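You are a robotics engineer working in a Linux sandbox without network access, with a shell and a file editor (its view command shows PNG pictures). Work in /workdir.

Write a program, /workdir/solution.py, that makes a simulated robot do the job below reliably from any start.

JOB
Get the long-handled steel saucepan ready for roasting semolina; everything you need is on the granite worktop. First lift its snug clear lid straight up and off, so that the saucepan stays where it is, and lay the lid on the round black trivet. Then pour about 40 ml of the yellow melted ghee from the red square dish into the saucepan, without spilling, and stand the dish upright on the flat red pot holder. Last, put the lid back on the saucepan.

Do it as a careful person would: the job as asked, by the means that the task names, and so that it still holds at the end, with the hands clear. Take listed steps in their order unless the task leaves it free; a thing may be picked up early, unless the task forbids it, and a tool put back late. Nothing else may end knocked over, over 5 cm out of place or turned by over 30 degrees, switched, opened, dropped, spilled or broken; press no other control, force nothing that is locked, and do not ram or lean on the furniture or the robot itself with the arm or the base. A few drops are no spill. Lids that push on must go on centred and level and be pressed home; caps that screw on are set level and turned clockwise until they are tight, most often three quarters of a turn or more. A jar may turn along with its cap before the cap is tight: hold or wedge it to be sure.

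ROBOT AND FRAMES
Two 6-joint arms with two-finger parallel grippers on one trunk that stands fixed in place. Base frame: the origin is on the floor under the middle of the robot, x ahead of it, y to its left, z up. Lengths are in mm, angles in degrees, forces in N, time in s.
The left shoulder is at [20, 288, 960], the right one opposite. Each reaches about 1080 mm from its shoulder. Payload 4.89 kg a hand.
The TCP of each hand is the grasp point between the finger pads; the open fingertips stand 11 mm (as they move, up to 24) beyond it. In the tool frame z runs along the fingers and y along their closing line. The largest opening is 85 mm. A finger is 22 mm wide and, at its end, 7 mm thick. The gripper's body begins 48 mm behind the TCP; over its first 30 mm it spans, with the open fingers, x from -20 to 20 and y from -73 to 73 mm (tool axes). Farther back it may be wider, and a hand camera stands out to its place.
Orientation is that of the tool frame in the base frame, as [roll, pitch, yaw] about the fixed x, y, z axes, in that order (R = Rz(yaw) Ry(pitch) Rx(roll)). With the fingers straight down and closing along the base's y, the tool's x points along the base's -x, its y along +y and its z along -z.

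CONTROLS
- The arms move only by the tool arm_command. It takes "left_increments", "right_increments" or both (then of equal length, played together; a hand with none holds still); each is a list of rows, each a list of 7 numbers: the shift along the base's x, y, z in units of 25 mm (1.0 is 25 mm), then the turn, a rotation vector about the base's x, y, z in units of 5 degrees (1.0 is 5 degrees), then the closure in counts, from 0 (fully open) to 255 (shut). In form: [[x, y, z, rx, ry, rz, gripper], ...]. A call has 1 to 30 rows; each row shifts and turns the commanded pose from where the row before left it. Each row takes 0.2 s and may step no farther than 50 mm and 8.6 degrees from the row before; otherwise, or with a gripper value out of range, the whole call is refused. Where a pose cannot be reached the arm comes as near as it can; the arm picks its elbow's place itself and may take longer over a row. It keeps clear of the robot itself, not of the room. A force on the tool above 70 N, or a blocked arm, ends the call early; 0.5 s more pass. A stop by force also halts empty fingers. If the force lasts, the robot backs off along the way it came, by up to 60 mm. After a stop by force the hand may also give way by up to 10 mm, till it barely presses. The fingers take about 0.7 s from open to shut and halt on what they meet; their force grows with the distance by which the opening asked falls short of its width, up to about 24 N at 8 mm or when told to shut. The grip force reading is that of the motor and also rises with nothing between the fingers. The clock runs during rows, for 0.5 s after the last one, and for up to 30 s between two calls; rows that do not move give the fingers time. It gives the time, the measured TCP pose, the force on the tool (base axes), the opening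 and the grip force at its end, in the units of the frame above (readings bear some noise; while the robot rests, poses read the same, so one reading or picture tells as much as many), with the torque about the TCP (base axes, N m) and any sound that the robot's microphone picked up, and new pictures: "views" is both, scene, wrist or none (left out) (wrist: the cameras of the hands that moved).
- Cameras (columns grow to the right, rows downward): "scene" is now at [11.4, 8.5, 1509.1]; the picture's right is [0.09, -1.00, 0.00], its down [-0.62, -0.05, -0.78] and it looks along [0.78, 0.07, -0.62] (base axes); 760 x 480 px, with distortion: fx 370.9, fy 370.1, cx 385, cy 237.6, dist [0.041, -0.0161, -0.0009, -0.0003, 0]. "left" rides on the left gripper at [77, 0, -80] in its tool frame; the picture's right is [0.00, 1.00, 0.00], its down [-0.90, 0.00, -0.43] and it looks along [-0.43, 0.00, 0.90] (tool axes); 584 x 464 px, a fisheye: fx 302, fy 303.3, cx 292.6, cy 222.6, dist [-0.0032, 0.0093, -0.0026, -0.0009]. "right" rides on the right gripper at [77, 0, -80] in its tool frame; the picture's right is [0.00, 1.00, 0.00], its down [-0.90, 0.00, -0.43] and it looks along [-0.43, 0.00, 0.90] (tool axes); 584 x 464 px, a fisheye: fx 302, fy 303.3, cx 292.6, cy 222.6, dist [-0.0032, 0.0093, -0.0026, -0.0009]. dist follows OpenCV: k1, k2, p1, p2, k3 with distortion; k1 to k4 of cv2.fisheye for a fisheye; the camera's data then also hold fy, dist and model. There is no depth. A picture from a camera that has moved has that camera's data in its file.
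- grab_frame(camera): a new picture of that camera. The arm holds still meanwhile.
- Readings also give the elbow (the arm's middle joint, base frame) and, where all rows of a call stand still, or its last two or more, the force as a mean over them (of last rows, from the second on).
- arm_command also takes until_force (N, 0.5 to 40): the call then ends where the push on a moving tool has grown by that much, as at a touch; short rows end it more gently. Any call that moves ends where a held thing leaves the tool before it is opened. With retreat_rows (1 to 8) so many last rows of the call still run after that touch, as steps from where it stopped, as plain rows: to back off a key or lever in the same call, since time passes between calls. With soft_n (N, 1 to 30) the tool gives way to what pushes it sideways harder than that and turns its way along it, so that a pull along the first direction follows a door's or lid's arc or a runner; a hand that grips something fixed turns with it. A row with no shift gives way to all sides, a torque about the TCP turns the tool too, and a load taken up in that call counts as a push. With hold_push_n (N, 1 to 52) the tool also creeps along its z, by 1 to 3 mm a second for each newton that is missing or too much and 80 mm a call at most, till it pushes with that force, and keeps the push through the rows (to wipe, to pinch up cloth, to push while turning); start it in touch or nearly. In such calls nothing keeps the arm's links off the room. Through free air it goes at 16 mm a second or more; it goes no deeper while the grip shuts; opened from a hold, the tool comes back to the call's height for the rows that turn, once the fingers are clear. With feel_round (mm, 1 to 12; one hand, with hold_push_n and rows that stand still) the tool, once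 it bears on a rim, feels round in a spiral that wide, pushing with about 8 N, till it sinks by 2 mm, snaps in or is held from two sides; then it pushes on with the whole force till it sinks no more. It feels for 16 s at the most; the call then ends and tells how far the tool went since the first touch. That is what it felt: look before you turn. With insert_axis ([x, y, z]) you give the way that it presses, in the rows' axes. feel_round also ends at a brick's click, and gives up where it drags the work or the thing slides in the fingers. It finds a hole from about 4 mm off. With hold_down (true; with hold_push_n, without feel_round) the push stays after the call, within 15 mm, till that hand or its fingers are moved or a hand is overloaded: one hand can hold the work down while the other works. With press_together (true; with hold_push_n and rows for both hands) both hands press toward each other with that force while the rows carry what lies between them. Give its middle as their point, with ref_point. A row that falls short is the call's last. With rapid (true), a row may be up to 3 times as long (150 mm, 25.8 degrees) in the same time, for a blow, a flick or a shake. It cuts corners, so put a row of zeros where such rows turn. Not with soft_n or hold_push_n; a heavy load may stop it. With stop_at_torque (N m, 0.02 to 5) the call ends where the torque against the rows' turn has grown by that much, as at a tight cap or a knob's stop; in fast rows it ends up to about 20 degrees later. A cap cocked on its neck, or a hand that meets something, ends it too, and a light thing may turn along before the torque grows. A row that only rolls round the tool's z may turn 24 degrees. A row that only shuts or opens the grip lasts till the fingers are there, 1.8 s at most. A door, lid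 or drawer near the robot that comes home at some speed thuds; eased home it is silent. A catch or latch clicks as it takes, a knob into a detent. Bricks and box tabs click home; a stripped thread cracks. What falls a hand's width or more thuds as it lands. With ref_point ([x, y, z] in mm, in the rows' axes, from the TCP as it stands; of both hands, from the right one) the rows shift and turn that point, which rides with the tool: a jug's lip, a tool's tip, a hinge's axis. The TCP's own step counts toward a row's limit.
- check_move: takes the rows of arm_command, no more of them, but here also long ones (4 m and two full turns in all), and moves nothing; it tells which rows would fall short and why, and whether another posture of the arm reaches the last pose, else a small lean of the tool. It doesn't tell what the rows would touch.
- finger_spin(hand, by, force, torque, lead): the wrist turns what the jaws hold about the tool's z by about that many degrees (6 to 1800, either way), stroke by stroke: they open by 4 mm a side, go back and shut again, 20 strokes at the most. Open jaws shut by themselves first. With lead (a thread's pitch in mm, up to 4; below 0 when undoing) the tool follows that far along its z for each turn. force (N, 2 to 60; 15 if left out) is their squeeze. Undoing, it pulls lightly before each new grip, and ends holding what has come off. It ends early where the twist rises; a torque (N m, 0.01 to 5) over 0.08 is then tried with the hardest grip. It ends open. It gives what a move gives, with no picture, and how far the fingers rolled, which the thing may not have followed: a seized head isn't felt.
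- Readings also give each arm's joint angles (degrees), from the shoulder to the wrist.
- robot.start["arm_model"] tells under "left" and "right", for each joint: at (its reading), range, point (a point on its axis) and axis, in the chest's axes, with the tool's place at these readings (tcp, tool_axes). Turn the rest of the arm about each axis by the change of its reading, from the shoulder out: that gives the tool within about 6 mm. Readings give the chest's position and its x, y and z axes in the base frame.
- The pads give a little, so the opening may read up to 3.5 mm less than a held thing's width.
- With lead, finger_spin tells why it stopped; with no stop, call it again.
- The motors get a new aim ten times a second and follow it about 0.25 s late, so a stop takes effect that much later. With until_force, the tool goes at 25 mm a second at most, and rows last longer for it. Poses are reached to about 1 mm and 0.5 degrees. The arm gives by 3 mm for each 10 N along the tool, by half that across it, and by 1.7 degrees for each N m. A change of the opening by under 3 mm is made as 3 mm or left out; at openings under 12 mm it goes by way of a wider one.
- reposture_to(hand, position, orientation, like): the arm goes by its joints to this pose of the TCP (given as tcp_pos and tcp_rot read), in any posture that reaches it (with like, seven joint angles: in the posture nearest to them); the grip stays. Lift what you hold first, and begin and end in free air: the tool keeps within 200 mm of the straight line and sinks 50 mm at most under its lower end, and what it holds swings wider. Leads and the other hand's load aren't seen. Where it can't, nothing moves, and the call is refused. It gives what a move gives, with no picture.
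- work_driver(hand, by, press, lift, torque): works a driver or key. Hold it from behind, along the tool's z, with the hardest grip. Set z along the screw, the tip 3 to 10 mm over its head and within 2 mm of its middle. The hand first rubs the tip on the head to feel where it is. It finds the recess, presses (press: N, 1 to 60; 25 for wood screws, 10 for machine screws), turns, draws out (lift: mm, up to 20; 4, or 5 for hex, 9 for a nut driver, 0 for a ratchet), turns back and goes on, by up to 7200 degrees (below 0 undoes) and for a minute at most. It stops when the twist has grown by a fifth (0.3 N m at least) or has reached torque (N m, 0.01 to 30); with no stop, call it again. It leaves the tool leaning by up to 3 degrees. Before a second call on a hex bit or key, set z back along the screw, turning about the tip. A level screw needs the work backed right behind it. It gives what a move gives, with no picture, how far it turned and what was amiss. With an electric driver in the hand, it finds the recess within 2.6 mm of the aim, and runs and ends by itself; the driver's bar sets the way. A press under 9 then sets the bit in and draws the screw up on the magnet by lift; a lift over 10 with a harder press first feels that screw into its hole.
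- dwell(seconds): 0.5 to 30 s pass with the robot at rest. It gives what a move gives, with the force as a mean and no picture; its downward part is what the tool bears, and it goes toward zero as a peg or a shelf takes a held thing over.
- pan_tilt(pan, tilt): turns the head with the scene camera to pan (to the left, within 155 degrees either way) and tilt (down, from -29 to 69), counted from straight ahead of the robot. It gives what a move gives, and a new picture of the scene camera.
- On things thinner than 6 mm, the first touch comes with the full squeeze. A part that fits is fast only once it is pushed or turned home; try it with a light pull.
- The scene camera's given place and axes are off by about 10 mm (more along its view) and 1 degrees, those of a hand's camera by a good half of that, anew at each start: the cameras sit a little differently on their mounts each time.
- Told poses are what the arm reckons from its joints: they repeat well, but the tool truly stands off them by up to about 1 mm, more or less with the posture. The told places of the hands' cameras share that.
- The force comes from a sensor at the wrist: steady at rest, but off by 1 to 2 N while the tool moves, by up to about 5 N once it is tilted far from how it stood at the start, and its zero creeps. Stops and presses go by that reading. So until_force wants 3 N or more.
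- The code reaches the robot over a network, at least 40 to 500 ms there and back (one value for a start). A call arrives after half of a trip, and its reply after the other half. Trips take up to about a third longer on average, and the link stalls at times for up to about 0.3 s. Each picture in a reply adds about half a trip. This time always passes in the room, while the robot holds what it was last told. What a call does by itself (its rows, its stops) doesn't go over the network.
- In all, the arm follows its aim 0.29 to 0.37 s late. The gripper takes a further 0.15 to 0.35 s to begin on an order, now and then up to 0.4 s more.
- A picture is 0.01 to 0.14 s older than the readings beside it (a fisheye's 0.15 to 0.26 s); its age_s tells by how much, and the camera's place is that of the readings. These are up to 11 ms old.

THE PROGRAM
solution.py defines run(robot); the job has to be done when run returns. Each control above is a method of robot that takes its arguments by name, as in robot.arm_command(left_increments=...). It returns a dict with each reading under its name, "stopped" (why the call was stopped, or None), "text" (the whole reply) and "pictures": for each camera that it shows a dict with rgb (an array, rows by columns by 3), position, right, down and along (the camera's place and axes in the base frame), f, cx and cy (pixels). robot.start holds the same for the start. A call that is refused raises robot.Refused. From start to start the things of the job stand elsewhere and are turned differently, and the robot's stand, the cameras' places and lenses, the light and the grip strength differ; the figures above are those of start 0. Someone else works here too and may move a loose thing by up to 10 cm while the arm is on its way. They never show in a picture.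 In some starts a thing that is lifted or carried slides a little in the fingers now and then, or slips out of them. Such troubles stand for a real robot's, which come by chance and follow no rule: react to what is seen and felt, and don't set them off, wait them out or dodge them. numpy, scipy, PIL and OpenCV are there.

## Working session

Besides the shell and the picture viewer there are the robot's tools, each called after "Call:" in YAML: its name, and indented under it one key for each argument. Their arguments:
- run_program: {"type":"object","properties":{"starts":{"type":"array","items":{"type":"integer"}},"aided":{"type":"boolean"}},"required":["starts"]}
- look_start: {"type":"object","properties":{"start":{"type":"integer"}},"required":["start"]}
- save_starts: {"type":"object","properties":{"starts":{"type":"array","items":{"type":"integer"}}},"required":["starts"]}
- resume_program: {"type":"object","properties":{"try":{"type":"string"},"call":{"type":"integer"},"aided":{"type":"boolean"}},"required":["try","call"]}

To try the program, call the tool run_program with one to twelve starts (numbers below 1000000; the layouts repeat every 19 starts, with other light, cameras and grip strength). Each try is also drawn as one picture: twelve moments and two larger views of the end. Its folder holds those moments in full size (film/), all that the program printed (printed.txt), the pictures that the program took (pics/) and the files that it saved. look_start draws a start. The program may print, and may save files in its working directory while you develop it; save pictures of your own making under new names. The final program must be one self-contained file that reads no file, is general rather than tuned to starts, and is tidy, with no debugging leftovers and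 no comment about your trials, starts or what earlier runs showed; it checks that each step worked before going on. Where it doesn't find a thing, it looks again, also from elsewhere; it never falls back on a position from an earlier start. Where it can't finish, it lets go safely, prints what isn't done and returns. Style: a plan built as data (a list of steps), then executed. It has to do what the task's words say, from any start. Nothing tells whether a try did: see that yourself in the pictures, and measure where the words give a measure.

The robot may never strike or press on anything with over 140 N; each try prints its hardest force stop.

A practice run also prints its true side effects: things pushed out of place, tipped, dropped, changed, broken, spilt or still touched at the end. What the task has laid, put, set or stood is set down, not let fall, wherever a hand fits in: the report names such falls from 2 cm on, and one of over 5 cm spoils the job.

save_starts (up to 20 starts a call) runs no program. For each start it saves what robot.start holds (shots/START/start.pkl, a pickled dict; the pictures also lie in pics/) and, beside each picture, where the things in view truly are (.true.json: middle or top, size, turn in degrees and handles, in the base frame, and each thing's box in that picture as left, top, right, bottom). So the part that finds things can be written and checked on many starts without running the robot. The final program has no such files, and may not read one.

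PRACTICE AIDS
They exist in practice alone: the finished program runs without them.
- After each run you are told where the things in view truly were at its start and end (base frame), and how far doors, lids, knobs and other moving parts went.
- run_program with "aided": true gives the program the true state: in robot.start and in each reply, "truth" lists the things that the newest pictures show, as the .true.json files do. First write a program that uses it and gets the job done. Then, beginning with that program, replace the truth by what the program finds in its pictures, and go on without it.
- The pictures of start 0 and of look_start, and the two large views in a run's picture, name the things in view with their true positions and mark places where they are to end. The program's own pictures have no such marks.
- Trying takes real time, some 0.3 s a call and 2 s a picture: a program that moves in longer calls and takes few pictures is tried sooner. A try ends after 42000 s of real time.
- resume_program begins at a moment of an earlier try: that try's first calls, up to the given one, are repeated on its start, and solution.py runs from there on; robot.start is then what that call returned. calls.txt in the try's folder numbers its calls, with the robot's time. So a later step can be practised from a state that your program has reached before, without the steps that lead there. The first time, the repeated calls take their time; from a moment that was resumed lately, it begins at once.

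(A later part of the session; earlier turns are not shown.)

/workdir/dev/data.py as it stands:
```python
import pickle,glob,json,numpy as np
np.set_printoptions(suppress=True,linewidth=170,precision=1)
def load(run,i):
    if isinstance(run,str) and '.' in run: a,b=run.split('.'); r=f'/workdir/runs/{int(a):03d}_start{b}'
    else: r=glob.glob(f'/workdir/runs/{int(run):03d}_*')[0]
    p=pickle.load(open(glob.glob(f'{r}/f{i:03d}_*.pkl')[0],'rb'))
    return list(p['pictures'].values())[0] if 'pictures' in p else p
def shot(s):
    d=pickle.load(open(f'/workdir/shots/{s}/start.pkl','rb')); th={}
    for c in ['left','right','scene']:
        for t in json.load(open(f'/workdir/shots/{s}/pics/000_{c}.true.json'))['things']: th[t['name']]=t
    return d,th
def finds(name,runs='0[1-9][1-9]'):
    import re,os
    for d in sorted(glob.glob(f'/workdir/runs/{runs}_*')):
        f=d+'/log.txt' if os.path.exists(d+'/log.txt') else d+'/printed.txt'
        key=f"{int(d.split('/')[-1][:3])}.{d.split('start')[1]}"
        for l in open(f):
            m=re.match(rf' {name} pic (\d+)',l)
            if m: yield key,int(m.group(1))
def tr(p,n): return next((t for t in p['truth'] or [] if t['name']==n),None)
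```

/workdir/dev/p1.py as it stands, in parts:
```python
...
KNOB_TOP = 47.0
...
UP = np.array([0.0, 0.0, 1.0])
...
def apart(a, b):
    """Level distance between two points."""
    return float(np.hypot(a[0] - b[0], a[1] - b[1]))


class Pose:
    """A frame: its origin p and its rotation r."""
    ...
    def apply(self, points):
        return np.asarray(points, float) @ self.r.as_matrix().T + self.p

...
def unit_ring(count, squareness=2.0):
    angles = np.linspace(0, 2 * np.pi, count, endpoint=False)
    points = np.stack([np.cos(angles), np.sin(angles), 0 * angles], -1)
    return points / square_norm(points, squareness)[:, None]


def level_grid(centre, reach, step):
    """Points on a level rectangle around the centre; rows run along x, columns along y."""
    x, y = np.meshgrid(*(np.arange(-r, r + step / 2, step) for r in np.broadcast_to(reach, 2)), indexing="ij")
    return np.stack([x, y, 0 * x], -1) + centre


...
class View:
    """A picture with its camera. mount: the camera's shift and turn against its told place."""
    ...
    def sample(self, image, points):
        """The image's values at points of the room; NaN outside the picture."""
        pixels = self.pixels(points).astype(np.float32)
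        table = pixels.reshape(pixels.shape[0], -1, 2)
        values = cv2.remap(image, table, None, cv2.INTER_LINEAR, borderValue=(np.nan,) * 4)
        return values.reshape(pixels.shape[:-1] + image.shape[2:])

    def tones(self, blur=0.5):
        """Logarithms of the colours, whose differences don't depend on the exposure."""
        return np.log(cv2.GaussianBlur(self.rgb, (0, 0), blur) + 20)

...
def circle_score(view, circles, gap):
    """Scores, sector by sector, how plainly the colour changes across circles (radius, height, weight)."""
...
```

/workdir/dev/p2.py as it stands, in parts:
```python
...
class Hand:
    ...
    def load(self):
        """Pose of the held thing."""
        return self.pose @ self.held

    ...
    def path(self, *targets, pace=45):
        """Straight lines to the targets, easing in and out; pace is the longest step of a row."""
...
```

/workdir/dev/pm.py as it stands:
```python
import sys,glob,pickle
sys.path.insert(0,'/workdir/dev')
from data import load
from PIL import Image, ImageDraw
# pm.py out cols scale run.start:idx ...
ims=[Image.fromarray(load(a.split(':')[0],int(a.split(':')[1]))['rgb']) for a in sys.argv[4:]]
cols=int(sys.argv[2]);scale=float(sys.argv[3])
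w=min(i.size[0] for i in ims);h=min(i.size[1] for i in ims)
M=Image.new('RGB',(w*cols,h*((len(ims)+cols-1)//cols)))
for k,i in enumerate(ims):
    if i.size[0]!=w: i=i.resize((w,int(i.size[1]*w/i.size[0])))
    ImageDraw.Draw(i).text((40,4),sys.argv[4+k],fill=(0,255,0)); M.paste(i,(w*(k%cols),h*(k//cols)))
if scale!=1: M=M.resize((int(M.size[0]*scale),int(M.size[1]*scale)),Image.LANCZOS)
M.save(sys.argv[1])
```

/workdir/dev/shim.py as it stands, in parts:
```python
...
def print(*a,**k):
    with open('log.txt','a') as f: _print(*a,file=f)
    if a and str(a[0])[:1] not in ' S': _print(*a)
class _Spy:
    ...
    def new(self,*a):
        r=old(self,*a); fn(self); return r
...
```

Call:
run_program:
  starts: [20,10,11,12,13,14,15,16,17,18,21,26]
  aided: true

```text
start 20: the program ran to its end; ended at 263 s after 116 calls; force stops 0; side effects: saucepan lid was dropped, not set down; saucepan lid was let fall 12 cm into its place; picture: runs/012_start20/film.png
truly, at the start (base frame, mm): saucepan lid middle [657.0, 266.0, 1015.0], turned -103.0 degrees; trivet middle [718.0, 561.0, 909.0], turned -175.0 degrees; red square dish middle [649.0, -296.0, 926.0], turned 103.0 degrees; saucepan middle [638.0, 185.0, 949.0], turned -103.0 degrees; pot holder middle [764.0, -493.0, 906.0], turned 10.0 degrees
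truly, at the end (base frame, mm): saucepan lid middle [669.0, 433.0, 940.0], turned -112.0 degrees; trivet middle [718.0, 561.0, 909.0], turned -175.0 degrees; red square dish middle [766.0, -507.0, 937.0], turned 90.0 degrees; saucepan middle [638.0, 183.0, 949.0], turned -103.0 degrees; pot holder middle [764.0, -493.0, 906.0], turned 10.0 degrees
truly, parts that move: top baking unit drawer slides from 0 (shut) to 475 (open) mm: 0 at the start, 0 to 0 on the way, 0 at the end; simmer burner knob turns from 0 (shut) to 170 (open) degrees: 0 at the start, 0 to 0 on the way, 0 at the end; second baking unit drawer slides from 0 (shut) to 475 (open) mm: 0 at the start, 0 to 0 on the way, 0 at the end; power burner knob turns from 0 (shut) to 170 (open) degrees: 0 at the start, 0 to 0 on the way, 0 at the end
put the lid back on the saucepan: the left hand stopped short: stopped in row 6 (left hand): the held thing left the tool; the commanded pose is now the measured one
put the lid back on the saucepan: the fingers missed the knob
put the lid back on the saucepan: the fingers missed the knob
put the lid back on the saucepan: the fingers missed the knob
Not done: put the lid back on the saucepan; take the hands clear

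start 10: the program ran to its end; ended at 172 s after 78 calls; force stops 0; side effects: none; picture: runs/012_start10/film.png
truly, at the start (base frame, mm): saucepan lid middle [587.0, 2.0, 1015.0], turned 96.0 degrees; trivet middle [681.0, 562.0, 909.0], turned 108.0 degrees; red square dish middle [518.0, -237.0, 926.0], turned -20.0 degrees; saucepan middle [578.0, 85.0, 949.0], turned 96.0 degrees; pot holder middle [600.0, -486.0, 906.0], turned 174.0 degrees
truly, at the end (base frame, mm): saucepan lid middle [587.0, 2.0, 1015.0], turned 96.0 degrees; trivet middle [681.0, 562.0, 909.0], turned 107.0 degrees; red square dish middle [600.0, -475.0, 937.0], turned 1.0 degrees; saucepan middle [578.0, 85.0, 949.0], turned 96.0 degrees; pot holder middle [600.0, -486.0, 906.0], turned 174.0 degrees; simmer burner knob middle [788.0, -631.0, 928.0], turned to 0.0 degrees (shut 0.0, open 170.0); small blue bowl middle [800.0, 380.0, 926.0], turned -90.0 degrees
truly, parts that move: simmer burner knob turns from 0 (shut) to 170 (open) degrees: 0 at the start, 0 to 0 on the way, 0 at the end; top baking unit drawer slides from 0 (shut) to 475 (open) mm: 0 at the start, 0 to 0 on the way, 0 at the end; second baking unit drawer slides from 0 (shut) to 475 (open) mm: 0 at the start, 0 to 0 on the way, 0 at the end; power burner knob turns from 0 (shut) to 170 (open) degrees: 0 at the start, 0 to 0 on the way, 0 at the end
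Done, with 40 ml of ghee poured.

start 11: the program ran to its end; ended at 170 s after 77 calls; force stops 0; side effects: none; picture: runs/012_start11/film.png
truly, at the start (base frame, mm): saucepan lid middle [650.0, 100.0, 1015.0], turned -90.0 degrees; trivet middle [759.0, 592.0, 909.0], turned 51.0 degrees; red square dish middle [621.0, -243.0, 926.0], turned 4.0 degrees; saucepan middle [650.0, 17.0, 949.0], turned -90.0 degrees; pot holder middle [695.0, -449.0, 906.0], turned -61.0 degrees
truly, at the end (base frame, mm): saucepan lid middle [650.0, 101.0, 1015.0], turned -89.0 degrees; trivet middle [759.0, 592.0, 909.0], turned 51.0 degrees; red square dish middle [683.0, -455.0, 937.0], turned 1.0 degrees; saucepan middle [650.0, 17.0, 949.0], turned -90.0 degrees; pot holder middle [695.0, -449.0, 906.0], turned -61.0 degrees
truly, parts that move: top baking unit drawer slides from 0 (shut) to 475 (open) mm: 0 at the start, 0 to 0 on the way, 0 at the end; simmer burner knob turns from 0 (shut) to 170 (open) degrees: 0 at the start, 0 to 0 on the way, 0 at the end; second baking unit drawer slides from 0 (shut) to 475 (open) mm: 0 at the start, 0 to 0 on the way, 0 at the end; power burner knob turns from 0 (shut) to 170 (open) degrees: 0 at the start, 0 to 0 on the way, 0 at the end
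Done, with 40 ml of ghee poured.

start 12: the program ran to its end; ended at 184 s after 77 calls; force stops 0; side effects: none; picture: runs/012_start12/film.png
truly, at the start (base frame, mm): saucepan lid middle [697.0, 90.0, 1015.0], turned 103.0 degrees; trivet middle [663.0, 521.0, 909.0], turned 134.0 degrees; red square dish middle [657.0, -107.0, 926.0], turned -23.0 degrees; saucepan middle [679.0, 171.0, 949.0], turned 103.0 degrees; pot holder middle [653.0, -327.0, 906.0], turned -32.0 degrees
truly, at the end (base frame, mm): saucepan lid middle [698.0, 91.0, 1016.0], turned 103.0 degrees; trivet middle [663.0, 521.0, 909.0], turned 134.0 degrees; red square dish middle [646.0, -334.0, 937.0], turned 0.0 degrees; saucepan middle [679.0, 171.0, 949.0], turned 103.0 degrees; pot holder middle [654.0, -327.0, 906.0], turned -32.0 degrees
truly, parts that move: top baking unit drawer slides from 0 (shut) to 475 (open) mm: 0 at the start, 0 to 0 on the way, 0 at the end; simmer burner knob turns from 0 (shut) to 170 (open) degrees: 0 at the start, 0 to 0 on the way, 0 at the end; second baking unit drawer slides from 0 (shut) to 475 (open) mm: 0 at the start, 0 to 0 on the way, 0 at the end
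Done, with 40 ml of ghee poured.

start 13: the program ran to its end; ended at 198 s after 77 calls; force stops 0; side effects: none; picture: runs/012_start13/film.png
truly, at the start (base frame, mm): saucepan lid middle [600.0, 100.0, 1015.0], turned -90.0 degrees; trivet middle [623.0, 614.0, 909.0], turned 30.0 degrees; red square dish middle [536.0, -238.0, 926.0], turned 109.0 degrees; saucepan middle [600.0, 17.0, 949.0], turned -90.0 degrees; pot holder middle [668.0, -475.0, 906.0], turned 19.0 degrees
truly, at the end (base frame, mm): saucepan lid middle [600.0, 101.0, 1015.0], turned -90.0 degrees; trivet middle [623.0, 614.0, 909.0], turned 30.0 degrees; red square dish middle [670.0, -489.0, 937.0], turned 91.0 degrees; saucepan middle [600.0, 17.0, 949.0], turned -90.0 degrees; pot holder middle [668.0, -475.0, 906.0], turned 20.0 degrees; simmer burner knob middle [788.0, -631.0, 928.0], turned to 0.0 degrees (shut 0.0, open 170.0); small blue bowl middle [800.0, 380.0, 926.0], turned -90.0 degrees
truly, parts that move: simmer burner knob turns from 0 (shut) to 170 (open) degrees: 0 at the start, 0 to 0 on the way, 0 at the end; top baking unit drawer slides from 0 (shut) to 475 (open) mm: 0 at the start, 0 to 0 on the way, 0 at the end; second baking unit drawer slides from 0 (shut) to 475 (open) mm: 0 at the start, 0 to 0 on the way, 0 at the end; power burner knob turns from 0 (shut) to 170 (open) degrees: 0 at the start, 0 to 0 on the way, 0 at the end
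Done, with 40 ml of ghee poured.

start 14: the program ran to its end; ended at 174 s after 79 calls; force stops 0; side effects: none; picture: runs/012_start14/film.png
truly, at the start (base frame, mm): saucepan lid middle [562.0, 183.0, 1015.0], turned -89.0 degrees; trivet middle [646.0, 402.0, 909.0], turned 91.0 degrees; red square dish middle [609.0, -185.0, 926.0], turned -138.0 degrees; saucepan middle [564.0, 100.0, 949.0], turned -89.0 degrees; pot holder middle [682.0, -401.0, 906.0], turned -89.0 degrees
truly, at the end (base frame, mm): saucepan lid middle [561.0, 182.0, 1016.0], turned -86.0 degrees; trivet middle [646.0, 402.0, 909.0], turned 91.0 degrees; red square dish middle [670.0, -400.0, 937.0], turned -179.0 degrees; saucepan middle [564.0, 100.0, 949.0], turned -89.0 degrees; pot holder middle [682.0, -401.0, 906.0], turned -89.0 degrees
truly, parts that move: top baking unit drawer slides from 0 (shut) to 475 (open) mm: 0 at the start, 0 to 0 on the way, 0 at the end; simmer burner knob turns from 0 (shut) to 170 (open) degrees: 0 at the start, 0 to 0 on the way, 0 at the end; second baking unit drawer slides from 0 (shut) to 475 (open) mm: 0 at the start, 0 to 0 on the way, 0 at the end; power burner knob turns from 0 (shut) to 170 (open) degrees: 0 at the start, 0 to 0 on the way, 0 at the end
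Done, with 40 ml of ghee poured.

start 15: the program ran to its end; ended at 188 s after 78 calls; force stops 0; side effects: none; picture: runs/012_start15/film.png
truly, at the start (base frame, mm): saucepan lid middle [700.0, 50.0, 1015.0], turned -90.0 degrees; trivet middle [716.0, 542.0, 909.0], turned 99.0 degrees; red square dish middle [661.0, -297.0, 926.0], turned -93.0 degrees; saucepan middle [700.0, -33.0, 949.0], turned -90.0 degrees; pot holder middle [790.0, -528.0, 906.0], turned 82.0 degrees
truly, at the end (base frame, mm): saucepan lid middle [699.0, 50.0, 1015.0], turned -90.0 degrees; trivet middle [716.0, 542.0, 909.0], turned 99.0 degrees; red square dish middle [802.0, -529.0, 937.0], turned -89.0 degrees; saucepan middle [700.0, -33.0, 949.0], turned -90.0 degrees; pot holder middle [790.0, -528.0, 906.0], turned 82.0 degrees
truly, parts that move: top baking unit drawer slides from 0 (shut) to 475 (open) mm: 0 at the start, 0 to 0 on the way, 0 at the end; simmer burner knob turns from 0 (shut) to 170 (open) degrees: 0 at the start, 0 to 0 on the way, 0 at the end; second baking unit drawer slides from 0 (shut) to 475 (open) mm: 0 at the start, 0 to 0 on the way, 0 at the end; power burner knob turns from 0 (shut) to 170 (open) degrees: 0 at the start, 0 to 0 on the way, 0 at the end
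Done, with 40 ml of ghee poured.

start 16: the program ran to its end; ended at 188 s after 77 calls; force stops 0; side effects: none; picture: runs/012_start16/film.png
truly, at the start (base frame, mm): saucepan lid middle [664.0, 10.0, 1015.0], turned 98.0 degrees; trivet middle [598.0, 477.0, 909.0], turned -73.0 degrees; red square dish middle [656.0, -185.0, 926.0], turned -84.0 degrees; saucepan middle [652.0, 92.0, 949.0], turned 98.0 degrees; pot holder middle [610.0, -434.0, 906.0], turned -107.0 degrees
truly, at the end (base frame, mm): saucepan lid middle [664.0, 11.0, 1015.0], turned 98.0 degrees; trivet middle [598.0, 477.0, 909.0], turned -73.0 degrees; red square dish middle [597.0, -432.0, 937.0], turned -90.0 degrees; saucepan middle [652.0, 92.0, 949.0], turned 98.0 degrees; pot holder middle [610.0, -434.0, 906.0], turned -107.0 degrees
truly, parts that move: top baking unit drawer slides from 0 (shut) to 475 (open) mm: 0 at the start, 0 to 0 on the way, 0 at the end; simmer burner knob turns from 0 (shut) to 170 (open) degrees: 0 at the start, 0 to 0 on the way, 0 at the end; second baking unit drawer slides from 0 (shut) to 475 (open) mm: 0 at the start, 0 to 0 on the way, 0 at the end; power burner knob turns from 0 (shut) to 170 (open) degrees: 0 at the start, 0 to 0 on the way, 0 at the end
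Done, with 40 ml of ghee poured.

start 17: the program ran to its end; ended at 172 s after 77 calls; force stops 0; side effects: none; picture: runs/012_start17/film.png
truly, at the start (base frame, mm): saucepan lid middle [698.0, 131.0, 1015.0], turned -97.0 degrees; trivet middle [828.0, 582.0, 909.0], turned 167.0 degrees; red square dish middle [719.0, -223.0, 926.0], turned -130.0 degrees; saucepan middle [688.0, 48.0, 949.0], turned -97.0 degrees; pot holder middle [848.0, -458.0, 906.0], turned -67.0 degrees
truly, at the end (base frame, mm): saucepan lid middle [698.0, 132.0, 1015.0], turned -96.0 degrees; trivet middle [828.0, 582.0, 909.0], turned 167.0 degrees; red square dish middle [836.0, -462.0, 937.0], turned -90.0 degrees; saucepan middle [688.0, 48.0, 949.0], turned -97.0 degrees; pot holder middle [848.0, -458.0, 906.0], turned -66.0 degrees
truly, parts that move: top baking unit drawer slides from 0 (shut) to 475 (open) mm: 0 at the start, 0 to 0 on the way, 0 at the end; simmer burner knob turns from 0 (shut) to 170 (open) degrees: 0 at the start, 0 to 0 on the way, 0 at the end; second baking unit drawer slides from 0 (shut) to 475 (open) mm: 0 at the start, 0 to 0 on the way, 0 at the end; power burner knob turns from 0 (shut) to 170 (open) degrees: 0 at the start, 0 to 0 on the way, 0 at the end
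Done, with 39 ml of ghee poured.

start 18: the program ran to its end; ended at 205 s after 88 calls; force stops 0; side effects: none; picture: runs/012_start18/film.png
truly, at the start (base frame, mm): saucepan lid middle [700.0, 100.0, 1015.0], turned -90.0 degrees; trivet middle [687.0, 507.0, 909.0], turned 114.0 degrees; red square dish middle [699.0, -241.0, 926.0], turned -179.0 degrees; saucepan middle [700.0, 17.0, 949.0], turned -90.0 degrees; pot holder middle [837.0, -493.0, 906.0], turned 92.0 degrees
truly, at the end (base frame, mm): saucepan lid middle [700.0, 101.0, 1015.0], turned -94.0 degrees; trivet middle [687.0, 507.0, 909.0], turned 114.0 degrees; red square dish middle [848.0, -493.0, 937.0], turned -179.0 degrees; saucepan middle [700.0, 17.0, 949.0], turned -90.0 degrees; pot holder middle [837.0, -492.0, 906.0], turned 92.0 degrees
truly, parts that move: top baking unit drawer slides from 0 (shut) to 475 (open) mm: 0 at the start, 0 to 0 on the way, 0 at the end; simmer burner knob turns from 0 (shut) to 170 (open) degrees: 0 at the start, 0 to 0 on the way, 0 at the end; second baking unit drawer slides from 0 (shut) to 475 (open) mm: 0 at the start, 0 to 0 on the way, 0 at the end; power burner knob turns from 0 (shut) to 170 (open) degrees: 0 at the start, 0 to 0 on the way, 0 at the end
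put the lid back on the saucepan: the left hand stopped short: stopped in row 5 (left hand): the held thing left the tool; the commanded pose is now the measured one
Done, with 40 ml of ghee poured.

start 21: the program ran to its end; ended at 179 s after 84 calls; force stops 0; side effects: none; picture: runs/012_start21/film.png
truly, at the start (base frame, mm): saucepan lid middle [700.0, 100.0, 1015.0], turned -90.0 degrees; trivet middle [668.0, 360.0, 909.0], turned -173.0 degrees; red square dish middle [657.0, -245.0, 926.0], turned 94.0 degrees; saucepan middle [700.0, 17.0, 949.0], turned -90.0 degrees; pot holder middle [684.0, -488.0, 906.0], turned 25.0 degrees
truly, at the end (base frame, mm): saucepan lid middle [699.0, 101.0, 1016.0], turned -92.0 degrees; trivet middle [668.0, 360.0, 909.0], turned -173.0 degrees; red square dish middle [689.0, -499.0, 937.0], turned 91.0 degrees; saucepan middle [700.0, 17.0, 949.0], turned -90.0 degrees; pot holder middle [685.0, -487.0, 906.0], turned 25.0 degrees
truly, parts that move: top baking unit drawer slides from 0 (shut) to 475 (open) mm: 0 at the start, 0 to 0 on the way, 0 at the end; simmer burner knob turns from 0 (shut) to 170 (open) degrees: 0 at the start, 0 to 0 on the way, 0 at the end; second baking unit drawer slides from 0 (shut) to 475 (open) mm: 0 at the start, 0 to 0 on the way, 0 at the end; power burner knob turns from 0 (shut) to 170 (open) degrees: 0 at the start, 0 to 0 on the way, 0 at the end
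lay the lid on the trivet: the lid caught on something
Done, with 40 ml of ghee poured.

start 26: the program ran to its end; ended at 169 s after 77 calls; force stops 0; side effects: none; picture: runs/012_start26/film.png
truly, at the start (base frame, mm): saucepan lid middle [600.0, 100.0, 1015.0], turned -90.0 degrees; trivet middle [527.0, 371.0, 909.0], turned 98.0 degrees; red square dish middle [553.0, -235.0, 926.0], turned 165.0 degrees; saucepan middle [600.0, 17.0, 949.0], turned -90.0 degrees; pot holder middle [715.0, -438.0, 906.0], turned 97.0 degrees
truly, at the end (base frame, mm): saucepan lid middle [601.0, 100.0, 1015.0], turned -91.0 degrees; trivet middle [527.0, 371.0, 909.0], turned 98.0 degrees; red square dish middle [725.0, -436.0, 937.0], turned -180.0 degrees; saucepan middle [600.0, 17.0, 949.0], turned -90.0 degrees; pot holder middle [715.0, -438.0, 906.0], turned 97.0 degrees; simmer burner knob middle [788.0, -631.0, 928.0], turned to 0.0 degrees (shut 0.0, open 170.0); small blue bowl middle [800.0, 380.0, 926.0], turned -90.0 degrees
truly, parts that move: simmer burner knob turns from 0 (shut) to 170 (open) degrees: 0 at the start, 0 to 0 on the way, 0 at the end; top baking unit drawer slides from 0 (shut) to 475 (open) mm: 0 at the start, 0 to 0 on the way, 0 at the end; second baking unit drawer slides from 0 (shut) to 475 (open) mm: 0 at the start, 0 to 0 on the way, 0 at the end; power burner knob turns from 0 (shut) to 170 (open) degrees: 0 at the start, 0 to 0 on the way, 0 at the end
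Done, with 40 ml of ghee poured.
```

```bash
cd /workdir; python dev/sum.py 12 | grep -v 'DRY\|first 1[0-9][0-9]\|handle'
```

```text
== 012_start10
    GHEE 79.3 first None tilt None
   Done, with 40 ml of ghee poured.
== 012_start11
    find saucepan pic 25 (array([649. , 102.9, 995. ]), 0.0, 0.0) err [-1.   2.9] [0.32, 0.31, 0.45] cpu 0.21
    held right pic 26 [ 0.3  1.4 -2.6] [ 1.1 -0.3 -0.2] tilt 0.4 err [ 0.9  1.4 -0.1] 0.23
    GHEE 87.8 first None tilt None
    held right pic 27 [ 0.3  1.4 -2.6] [ 1.2 -0.3 -0.2] tilt 0.3 err [ 0.9  1.4 -0.1] 0.24
    held right pic 29 [ 0.3  1.5 -3.4] [ 1.8 -0.5 -0.6] tilt 0.7 err [ 0.9  1.3 -1.2] 0.22
    held left pic 36 [-0.5 -0.1 -5.1] [-0.7  0.5  0.1] tilt 0.4 err [0.3 0.5 0.9] 0.73
   Done, with 40 ml of ghee poured.
== 012_start12
    find saucepan pic 25 (array([694.4,  91.1, 995. ]), 0.0, 0.0) err [-3.3  0.9] [0.31, 0.29, 0.42] cpu 0.22
    GHEE 86.4 first None tilt None
   Done, with 40 ml of ghee poured.
== 012_start13
    held left pic 20 [-0.   1.2 -4.3] [ 1.3  0.3 -0.2] tilt 0.8 err [0.4 0.8 0. ] 0.64
    held right pic 26 [ 0.8  1.9 -1.4] [ 1.9 -0.   0.4] tilt 1.3 err [ 0.8  2.1 -3.1] 0.23
    GHEE 79.9 first None tilt None
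    held right pic 27 [ 0.7  1.9 -1.4] [ 1.9 -0.1  0.4] tilt 1.3 err [ 0.7  2.  -3. ] 0.23
    find pot holder pic 28 (array([ 669.3, -487.9,  912. ]), 20.6, 0.0) err [  1.3 -12.9] [1.72, 0.87] cpu 0.07
    held right pic 29 [ 0.   0.9 -0.7] [ 2.1 -0.1 -0.3] tilt 0.3 err [-0.8  1.1 -2.8] 0.22
   Done, with 40 ml of ghee poured.
== 012_start14
    find saucepan pic 27 (array([557. , 185.5, 995. ]), 0.0, 0.0) err [-5.5  2.5] [0.37, 0.34, 0.42] cpu 0.22
    held right pic 28 [ 0.5  1.7 -5.8] [ 0.8 -0.2 -0.3] tilt 0.6 err [-0.3  0.4 -1. ] 0.23
    GHEE 80.7 first None tilt None
    held right pic 29 [ 0.5  1.8 -6.1] [ 1.  -0.2 -0.3] tilt 0.5 err [-0.2  0.5 -1.2] 0.23
    held right pic 31 [-0.1  2.3 -9.3] [ 1.7 -0.2 -0.3] tilt 0.7 err [ 0.   0.7 -1.7] 0.22
    held left pic 38 [-0.6  0.3 -3.6] [-0.8 -0.2  0.2] tilt 1.3 err [0.8 0.7 0.5] 0.75
   Done, with 40 ml of ghee poured.
== 012_start15
    find lid pic 12 (array([699.6,  52.6, 995.7]), 0.0, 0.2) err [-0.4  2.6] [1.36, 0.7] cpu 0.41
    find lid pic 14 (array([699.2,  52.6, 997. ]), 0.0, 0.3) err [-0.8  2.6] [1.41, 0.69] cpu 0.4
    find lid pic 15 (array([698.9,  52.7, 996.9]), 0.0, 0.3) err [-1.1  2.7] [1.4, 0.68] cpu 0.35
    held left pic 17 [-0.6  1.1  0.5] [ 0.7 -0.2  0. ] tilt 0.5 err [-1.   2.6  0.9] 0.74
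    held left pic 21 [-0.2  2.   0.5] [-0.2 -0.   0.1] tilt 1.2 err [-1.1  3.1  0.6] 0.67
    find saucepan pic 26 (array([698.5,  53.2, 995. ]), 0.0, 0.0) err [-1.5  3.2] [0.31, 0.3, 0.45] cpu 0.22
    GHEE 77.3 first None tilt None
    find pot holder pic 29 (array([ 803.3, -528.6,  912. ]), -9.1, 0.0) err [13.3 -0.6] [1.94, 0.9] cpu 0.07
    find saucepan pic 35 (array([698.9,  52.9, 995. ]), 0.0, 0.0) err [-1.1  2.9] [0.43, 0.49, 0.59] cpu 0.22
    find lid pic 38 (array([698.2,  53. , 997. ]), 0.0, 0.4) err [-0.8  3. ] [1.37, 0.72] cpu 0.31
   Done, with 40 ml of ghee poured.
== 012_start16
    held right pic 24 [ 0.2 -0.3  0.4] [ 1.1 -0.1  0.1] tilt 1.1 err [-0.2  0.6 -3.5] 0.22
    held right pic 26 [-0.3 -0.   0.9] [ 1.  -0.3 -0.1] tilt 0.2 err [-0.4  0.8 -3.1] 0.22
    GHEE 87.8 first None tilt None
    held right pic 27 [-0.3 -0.   0.8] [ 1.  -0.2 -0.1] tilt 0.3 err [-0.4  0.8 -3.2] 0.22
    find pot holder pic 28 (array([ 596.3, -432.4,  912. ]), -18.2, 0.0) err [-13.7   1.6] [1.74, 0.83] cpu 0.07
    held right pic 29 [-0.6 -0.2  1. ] [ 1.  -0.1  0.1] tilt 0.2 err [-0.2  0.4 -3. ] 0.21
   Done, with 40 ml of ghee poured.
== 012_start17
    find saucepan pic 25 (array([696.5, 133.8, 995. ]), 0.0, 0.0) err [-1.6  3.4] [0.32, 0.3, 0.44] cpu 0.21
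    GHEE 84.6 first None tilt None
   Done, with 39 ml of ghee poured.
== 012_start18
    held right pic 26 [-0.1  2.4 -9.3] [ 1.  -0.5 -0.1] tilt 0.3 err [ 1.1  1.1 -1.3] 0.22
    GHEE 79.3 first None tilt None
    held right pic 27 [-0.1  2.5 -9.4] [ 1.  -0.5 -0.1] tilt 0.3 err [ 1.1  1.2 -1.4] 0.22
    find pot holder pic 28 (array([ 849.5, -492.1,  912. ]), 2.3, 0.0) err [12.5  0.9] [1.98, 0.91] cpu 0.06
    held right pic 29 [  0.2   3.  -14.2] [ 1.2 -0.6 -0.5] tilt 0.4 err [ 1.1  0.2 -1.6] 0.2
       160.7 l 6 [691.4, 512.9, 1082.2] [179.9, 0.0, 179.8] F [0.5, -0.1, 0.1] w 5.5  stopped in row 5 (left hand): the held thing left the tool; the commanded p
   put the lid back on the saucepan: the left hand stopped short: stopped in row 5 (left hand): the held thing left the tool; the commanded pose is now the measured one
    held left pic 39 [-1.3  4.9 -3.6] [ 6.7 -0.5 -0.3] tilt 6.4 err [-1.7 -0.2  1. ] 0.73
   Done, with 40 ml of ghee poured.
== 012_start20
       check right hand would fall short: row 4, 5, 6, 7, 8 (row 4: joint 3 at its end (1 is at the shoulder); short by 6.0 mm and 3.0 degrees; no clear posture reaches the last pose from here; it does w
    held right pic 26 [ -0.9   2.  -10.4] [ 0.4  0.1 -0.1] tilt 1.1 err [ 0.4 -0.9 -0.3] 0.23
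    GHEE 78.6 first None tilt None
    held right pic 27 [ -0.8   2.1 -10.6] [ 0.6  0.1 -0.2] tilt 0.9 err [ 0.5 -0.6 -0.5] 0.24
    find pot holder pic 28 (array([ 765.6, -506.7,  912. ]), 9.9, 0.0) err [  1.6 -13.7] [1.89, 0.87] cpu 0.07
    held right pic 29 [ -1.1   2.1 -10.8] [ 0.8 -0.  -0.4] tilt 0.2 err [ 1.   0.6 -0.7] 0.22
       153.7 l 12 [676.2, 385.6, 1130.5] [179.4, 0.1, 180.0] F [0.3, 0.1, 0.2] w 0.0  stopped in row 6 (left hand): the held thing left the tool; the commanded p heard: thud
   put the lid back on the saucepan: the left hand stopped short: stopped in row 6 (left hand): the held thing left the tool; the commanded pose is now the measured one
    find lid pic 35 (array([717.3, 560.1, 915.8]), -0.0, 0.4) err [ 48.3 127.1] [1.01, 0.68] cpu 0.29
    find lid pic 36 (array([717.3, 561.2, 917.2]), 0.0, 0.3) err [ 48.3 128.2] [0.62, 0.38, 0.95, 0.71] cpu 0.57
   put the lid back on the saucepan: the fingers missed the knob
    find lid pic 38 (array([717.2, 561.5, 915.9]), -0.0, 0.5) err [ 48.2 128.5] [0.9, 0.53] cpu 0.28
    find lid pic 40 (array([717.1, 561.1, 916.3]), 0.0, 0.3) err [ 48.1 128.1] [0.89, 0.56] cpu 0.42
    find lid pic 42 (array([717. , 561.3, 917.2]), 0.0, 0.5) err [ 48.  128.3] [0.88, 0.53] cpu 0.28
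    find lid pic 44 (array([717.8, 561.6, 914.2]), -0.0, 0.4) err [ 48.8 128.6] [0.59, 0.17, 0.86, 0.52] cpu 0.73
    find lid pic 46 (array([717.5, 561.9, 916. ]), -0.0, 0.3) err [ 48.5 128.9] [0.9, 0.55] cpu 0.3
    find lid pic 48 (array([717.4, 561. , 915.9]), -0.0, 0.6) err [ 48.4 128. ] [0.9, 0.53] cpu 0.43
    find lid pic 51 (array([717.8, 561.2, 914.3]), -0.0, 0.1) err [ 48.8 128.2] [0.54, 0.18, 0.85, 0.52] cpu 0.65
    find lid pic 53 (array([717.1, 561. , 917.2]), -0.0, 0.1) err [ 48.1 128. ] [0.9, 0.55] cpu 0.38
    find lid pic 55 (array([717.6, 560.9, 915.9]), 0.0, 0.5) err [ 48.6 127.9] [0.9, 0.55] cpu 0.38
    find lid pic 58 (array([657. , 263.6, 988.4]), -0.0, 1.1) err [ -12.  -169.4] [0.95, 0.57] cpu 0.46
    find lid pic 59 (array([657. , 263.7, 991.2]), -0.0, 0.8) err [ -12.  -169.3] [1.1, 0.58] cpu 0.44
   put the lid back on the saucepan: the fingers missed the knob
    find lid pic 60 (array([657.3, 264.4, 988.9]), 0.0, 0.5) err [ -11.7 -168.6] [1.05, 0.63] cpu 0.42
    find lid pic 61 (array([657.4, 264.2, 991.2]), -0.0, 0.1) err [ -11.6 -168.8] [1.11, 0.57] cpu 0.4
   put the lid back on the saucepan: the fingers missed the knob
   Not done: put the lid back on the saucepan; take the hands clear
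== 012_start21
   lay the lid on the trivet: the lid caught on something
    held left pic 23 [-0.7 -0.6 -2.8] [-0.1  0.5  0.3] tilt 0.4 err [-0.4 -0.1  0.4] 0.68
    held right pic 29 [ 0.9  1.5 -4.6] [ 1.9  0.2 -0.3] tilt 0.9 err [-0.3  1.6 -1.4] 0.23
    GHEE 86.6 first None tilt None
    held right pic 30 [ 1.   1.6 -4.7] [ 2.   0.2 -0.3] tilt 0.9 err [-0.1  1.7 -1.5] 0.23
    held right pic 32 [ 0.7  1.5 -4.8] [ 1.8 -0.1 -0.7] tilt 0.2 err [ 0.1  1.4 -2.1] 0.22
   Done, with 40 ml of ghee poured.
== 012_start26
    GHEE 87.4 first None tilt None
   Done, with 40 ml of ghee poured.
```

```bash
cd /workdir; grep -A16 'STEP put' runs/012_start20/log.txt | cut -c1-200;  grep -A34 'STEP put' runs/012_start18/log.txt | cut -c1-200 | tail -n +6; grep -B9 -A12 'caught' runs/012_start21/log.txt | cut -c1-170; python dev/pm.py /tmp/m.png 3 0.85 12.20:33 12.20:34 12.20:35 12.18:34 12.18:35 12.18:36
```

```text
STEP put the lid back on the saucepan 133.1
    137.1 l 15 [720.9, 565.2, 1087.3] [-179.9, 0.2, -180.0] F [-0.1, -0.1, 0.6] w 85.2  
 find lid pic 31 (array([721.1, 564.3, 929. ]), 0.0, 0.6) err [-0.9  0.3] [1.1, 0.72] cpu 0.37
    139.5 l 6 [721.1, 562.8, 1002.3] [179.8, -0.1, -180.0] F [0.1, -0.1, 0.2] w 85.2  
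 find lid pic 32 (array([721.1, 564.4, 929.4]), 0.0, 0.2) err [-0.9  0.4] [1.0, 0.69] cpu 0.41
    140.9 l 1 [721.0, 565.3, 997.3] [179.8, -0.1, -180.0] F [0.0, 0.3, 0.1] w 85.2  
    142.6 l 5 [721.1, 563.5, 977.2] [-179.7, -0.1, -180.0] F [0.2, 0.1, 0.2] w 85.2 8 
    145.9 l 1 [721.0, 563.6, 977.5] [-179.7, -0.1, -180.0] F [-0.1, 0.7, 0.1] w 40.9  
    148.4 l 9 [721.3, 564.8, 993.9] [-179.7, -0.1, -180.0] F [0.4, 0.0, -3.4] w 40.9  
    151.5 l 6 [720.9, 563.9, 1081.6] [179.8, 0.3, -180.0] F [0.3, -0.2, -3.3] w 40.9  
 held left pic 33 [0.7 1.1 0. ] [-0.2  0.1 -0. ] tilt 0.2 err [-0.3  1.2  1. ] 0.7
    153.7 l 12 [676.2, 385.6, 1130.5] [179.4, 0.1, 180.0] F [0.3, 0.1, 0.2] w 0.0  stopped in row 6 (left hand): the held thing left the tool; the commanded p heard: thud
put the lid back on the saucepan: the left hand stopped short: stopped in row 6 (left hand): the held thing left the tool; the commanded pose is now the measured one
    155.7 l 1 [676.0, 385.6, 1130.7] [179.5, 0.1, -179.9] F [0.3, -0.1, 0.1] w 85.2  
    157.5 l 5 [675.9, 385.7, 1185.3] [179.5, 0.1, 180.0] F [0.4, 0.0, -0.3] w 85.2  
    160.0 l 9 [721.8, 563.3, 1087.2] [179.8, -0.1, -180.0] F [0.3, -0.4, 0.4] w 85.2  
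 find lid pic 35 (array([717.3, 560.1, 915.8]), -0.0, 0.4) err [ 48.3 127.1] [1.01, 0.68] cpu 0.29
    149.9 l 1 [691.6, 512.5, 997.3] [179.9, -0.1, -180.0] F [0.7, -0.2, 0.8] w 85.1  
    152.0 l 6 [691.3, 512.7, 976.9] [-179.6, 0.4, -179.9] F [0.4, -0.4, 0.8] w 85.1 8 
    155.4 l 1 [691.2, 512.7, 977.1] [-179.6, 0.4, -179.9] F [-0.8, -0.3, 3.5] w 40.9  
    158.0 l 9 [691.2, 512.6, 992.8] [180.0, -0.1, -180.0] F [0.2, -0.5, -2.6] w 40.9  
    160.7 l 6 [691.4, 512.9, 1082.2] [179.9, 0.0, 179.8] F [0.5, -0.1, 0.1] w 5.5  stopped in row 5 (left hand): the held thing left the tool; the commanded p
put the lid back on the saucepan: the left hand stopped short: stopped in row 5 (left hand): the held thing left the tool; the commanded pose is now the measured one
    162.8 l 1 [691.5, 512.9, 1082.5] [179.9, 0.1, 179.8] F [0.2, 0.4, 0.0] w 85.1  
    164.7 l 5 [691.5, 512.9, 1136.8] [179.9, 0.1, 179.8] F [0.3, 0.3, 0.0] w 85.1  
    166.2 l 4 [690.6, 513.0, 1087.9] [179.9, 0.1, 179.8] F [0.5, -0.3, 0.6] w 85.1  
 find lid pic 34 (array([689.6, 506.3, 928.5]), 0.0, 0.3) err [-1.4 -0.7] [1.1, 0.72] cpu 0.38
    168.7 l 6 [690.4, 506.2, 1001.1] [179.9, -0.3, -179.7] F [0.0, 0.2, 0.6] w 85.1  
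 find lid pic 35 (array([690. , 506.7, 929.4]), 0.0, 0.2) err [-1.  -0.3] [1.0, 0.74] cpu 0.32
    170.2 l 1 [689.9, 506.1, 997.2] [179.9, 0.1, 179.8] F [0.2, 0.3, 0.6] w 85.1  
    172.0 l 5 [690.1, 506.8, 977.5] [-179.6, 0.1, -179.7] F [0.7, -0.3, 0.3] w 85.1 8 
    175.6 l 1 [690.0, 506.8, 977.7] [-179.6, 0.1, -179.7] F [0.0, 1.1, 0.9] w 40.9  
    178.2 l 9 [690.1, 506.8, 992.9] [179.9, 0.1, 179.8] F [0.5, 0.0, -2.6] w 40.9  
    181.4 l 6 [690.5, 506.8, 1082.0] [179.9, 0.1, 179.8] F [0.1, 0.2, -2.4] w 40.9  
 held left pic 36 [-0.3  0.8 -0.5] [0.  0.2 0.2] tilt 0.2 err [-0.7  0.6  0.8] 0.65
    185.4 l 14 [688.1, 100.9, 1164.1] [179.9, 0.1, 179.8] F [0.6, 0.8, -2.4] w 40.5  
 find saucepan pic 37 (array([698.8, 100.1, 995. ]), 0.0, 0.0) err [-1.2  0.1] [0.4, 0.45, 0.55] cpu 0.22
    187.3 l 4 [689.1, 99.4, 1118.1] [179.9, 0.1, 179.8] F [0.3, 0.0, -2.2] w 40.5  
 find saucepan pic 38 (array([698.6, 100. , 995. ]), 0.0, 0.0) err [-1.4 -0. ] [0.34, 0.41, 0.55] cpu 0.23
    189.3 l 4 [698.7, 99.3, 1064.4] [-179.6, 0.1, -179.7] F [0.1, -0.1, -2.4] w 40.5  
 held left pic 39 [-1.3  4.9 -3.6] [ 6.7 -0.5 -0.3] tilt 6.4 err [-1.7 -0.2  1. ] 0.73
    190.6 l 1 [700.9, 100.7, 1064.2] [-173.3, -0.5, -179.9] F [0.2, -0.1, -2.4] w 40.5  
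    192.7 l 6 [700.4, 101.9, 1049.3] [-173.3, -0.4, -179.9] F [0.2, -0.4, -0.7] w 40.5 12 stopped in row 6 (left hand): the force on the tool changed by as much as w
    194.4 l 1 [700.5, 101.9, 1049.6] [-173.3, -0.3, -179.9] F [0.6, -0.4, 0.5] w 85.1  
    196.2 l 5 [700.2, 107.5, 1103.5] [-173.3, -0.3, -179.8] F [0.2, -0.4, -0.2] w 85.1  
    197.6 l 3 [698.7, 100.4, 1115.4] [-180.0, -0.3, -179.8] F [0.3, 0.2, 0.3] w 85.1  
 find lid pic 40 (array([699.4, 100.6, 997.4]), 0.0, 1.2) err [-0.6 -0.4] [1.41, 0.71] cpu 0.43
 find trivet pic 18 (array([664.2, 359.7, 918. ]), 0.0, 0.0) err [-3.8 -0.3] [0.78] cpu 0.06
    80.8 l 4 [653.9, 358.6, 1036.1] [179.7, 0.1, 179.8] F [0.2, 0.0, -2.9] w 40.8  
 find trivet pic 19 (array([664.9, 358.4, 918. ]), 0.0, 0.0) err [-3.1 -1.6] [0.68] cpu 0.06
    82.2 l 3 [664.9, 357.7, 995.1] [179.7, 0.1, 179.8] F [-0.5, 0.6, -3.2] w 40.8  
 held left pic 20 [-0.5 -0.6 -0.9] [0.  0.2 0.2] tilt 0.3 err [-0.5  0.2  2.5] 0.68
    83.4 l 1 [666.0, 358.7, 993.4] [179.7, 0.1, 179.8] F [-0.5, 0.1, -3.2] w 40.8  
    85.0 l 6 [665.9, 359.2, 983.0] [179.9, 0.1, 179.3] F [-0.6, -0.7, -2.2] w 40.8 4 stopped in row 5 (left hand): the force on the tool changed by as much as w
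    86.2 l 4 [665.5, 359.1, 982.1] [180.0, 0.4, 179.7] F [-0.3, -0.4, -3.4] w 40.8 7 stopped in row 3 (left hand): the force on the tool changed by as much as w
    87.1 l 1 [665.8, 359.4, 997.7] [-179.6, 0.4, -179.8] F [-0.4, 0.2, -3.6] w 40.8  
lay the lid on the trivet: the lid caught on something
    89.2 l 7 [654.8, 358.7, 1096.7] [179.9, 0.0, 179.7] F [-0.1, 0.1, -2.9] w 40.8  
 find trivet pic 21 (array([664.3, 359.6, 918. ]), 0.0, 0.0) err [-3.7 -0.4] [0.76] cpu 0.06
    90.8 l 4 [654.1, 359.8, 1036.7] [179.9, 0.1, 179.7] F [0.4, 0.2, -2.5] w 40.8  
 find trivet pic 22 (array([674.4, 359.4, 918. ]), 0.0, 0.0) err [ 6.4 -0.6] [0.7] cpu 0.06
    92.2 l 3 [675.1, 360.4, 996.9] [179.9, 0.1, 179.7] F [-0.1, 0.0, -3.2] w 40.8  
 held left pic 23 [-0.7 -0.6 -2.8] [-0.1  0.5  0.3] tilt 0.4 err [-0.4 -0.1  0.4] 0.68
    93.5 l 1 [674.8, 360.3, 994.9] [179.9, 0.5, 179.7] F [-0.3, 0.6, -3.0] w 40.8  
    95.3 l 6 [674.4, 359.7, 980.3] [179.7, 0.6, 179.7] F [-0.1, 0.2, -1.6] w 40.8 4 stopped in row 6 (left hand): the force on the tool changed by as much as w
    97.0 l 1 [674.4, 359.6, 980.4] [-180.0, 0.6, 179.7] F [0.3, 0.4, 0.1] w 85.2  
    98.7 l 5 [673.6, 359.3, 1035.6] [-180.0, 0.6, 179.7] F [-0.5, 0.6, -0.6] w 85.2  
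    99.9 l 3 [674.5, 359.4, 1046.9] [-180.0, 0.1, -179.8] F [0.0, 0.6, -0.5] w 85.2  
 find lid pic 24 (array([673.8, 359.8, 928.8]), 0.0, 0.8) err [-0.2 -0.2] [1.09, 0.7] cpu 0.42
```

View /tmp/m.png

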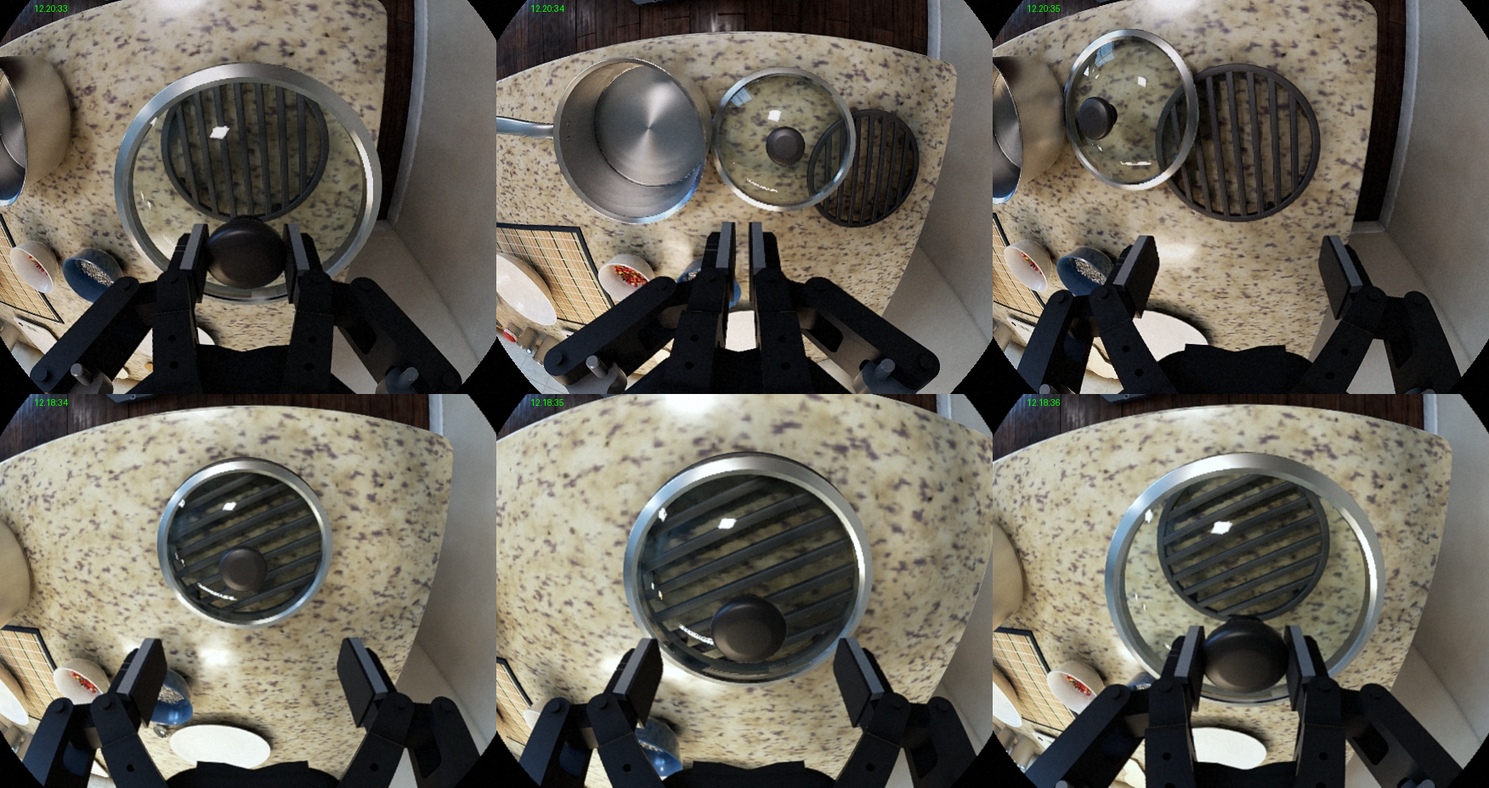

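```bash
cd /workdir; cat dev/p1.py dev/p2.py > /tmp/sol.py; cat > t13.py <<'E'
import sys,time,re; sys.path.insert(0,'dev'); sys.path.insert(0,'/tmp')
from data import *
from sol import *
rows=[]
for k,i in finds('find lid'):
    p=load(k,i); v=View(p,p['mount']); t=tr(p,'saucepan lid')
    if not t: continue
    d='/workdir/runs/%03d_start%s'%(int(k.split('.')[0]),k.split('.')[1]); import os
    l=[l for l in open(d+'/log.txt' if os.path.exists(d+'/log.txt') else d+'/printed.txt') if l.startswith(f' find lid pic {i} ')][0]
    m=re.search(r'array\(\[(.*?)\]',l)
    if not m: continue
    c=np.array([float(x) for x in m.group(1).split(',')]); ok=apart(c,t['centre'])<10
    g=v.tones(0.8).mean(-1); P=Pose(c)
    knob=v.sample(g,P.apply(level_grid((KNOB_TOP-3)*UP,12,3).reshape(1,-1,3)))[0]
    around=np.nanmedian(v.sample(g,P.apply(unit_ring(36)[None]*102)))
    band=np.nanmedian(v.sample(g,P.apply(unit_ring(36)[None]*86+UP)))
    edge=circle_score(v,[(20.5,KNOB_TOP-8,1)],1.5)(lambda q:P.apply(q[None])).mean()
    rows.append((ok,c[2]>960,around-np.percentile(knob,90),band-np.percentile(knob,90),knob.std(),edge))
R=np.array(rows,float); np.set_printoptions(precision=2)
for ok in (1,0):
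    for hi in (1,0):
        r=R[(R[:,0]==ok)&(R[:,1]==hi)][:,2:]; print('true' if ok else 'false','pan' if hi else 'trivet',len(r),r.min(0),np.median(r,0),r.max(0))
E
python t13.py; python - <<'E'
import sys; sys.path.insert(0,'/workdir/dev')
from data import *
from PIL import Image
a=load('12.20',35)['rgb'][60:220,60:220]; b=load('12.20',0)
p=load('12.20',12); print(p['cam'])
ims=[Image.fromarray(a).resize((480,480),Image.LANCZOS)]
for k in ('12.20',):
    for i in (4,7):
        ims.append(Image.fromarray(load(k,i)['rgb']).resize((604,480)))
M=Image.new('RGB',(1700,480)); x=0
for i in ims: M.paste(i,(x,0)); x+=i.size[0]
M.save('/tmp/m.png')
E
```

```text
true pan 101 [0.56 0.44 0.1  0.6 ] [0.83 0.68 0.12 0.68] [1.   0.86 0.32 0.74]
true trivet 69 [0.47 0.41 0.14 0.38] [0.75 0.63 0.19 0.57] [1.07 0.91 0.33 0.64]
false pan 4 [-0.21 -0.48  0.1   0.21] [-0.06 -0.34  0.2   0.29] [ 0.05 -0.21  0.26  0.36]
false trivet 11 [ 0.5  -0.26  0.1   0.41] [0.84 0.05 0.14 0.47] [0.9  0.1  0.2  0.53]
left
```

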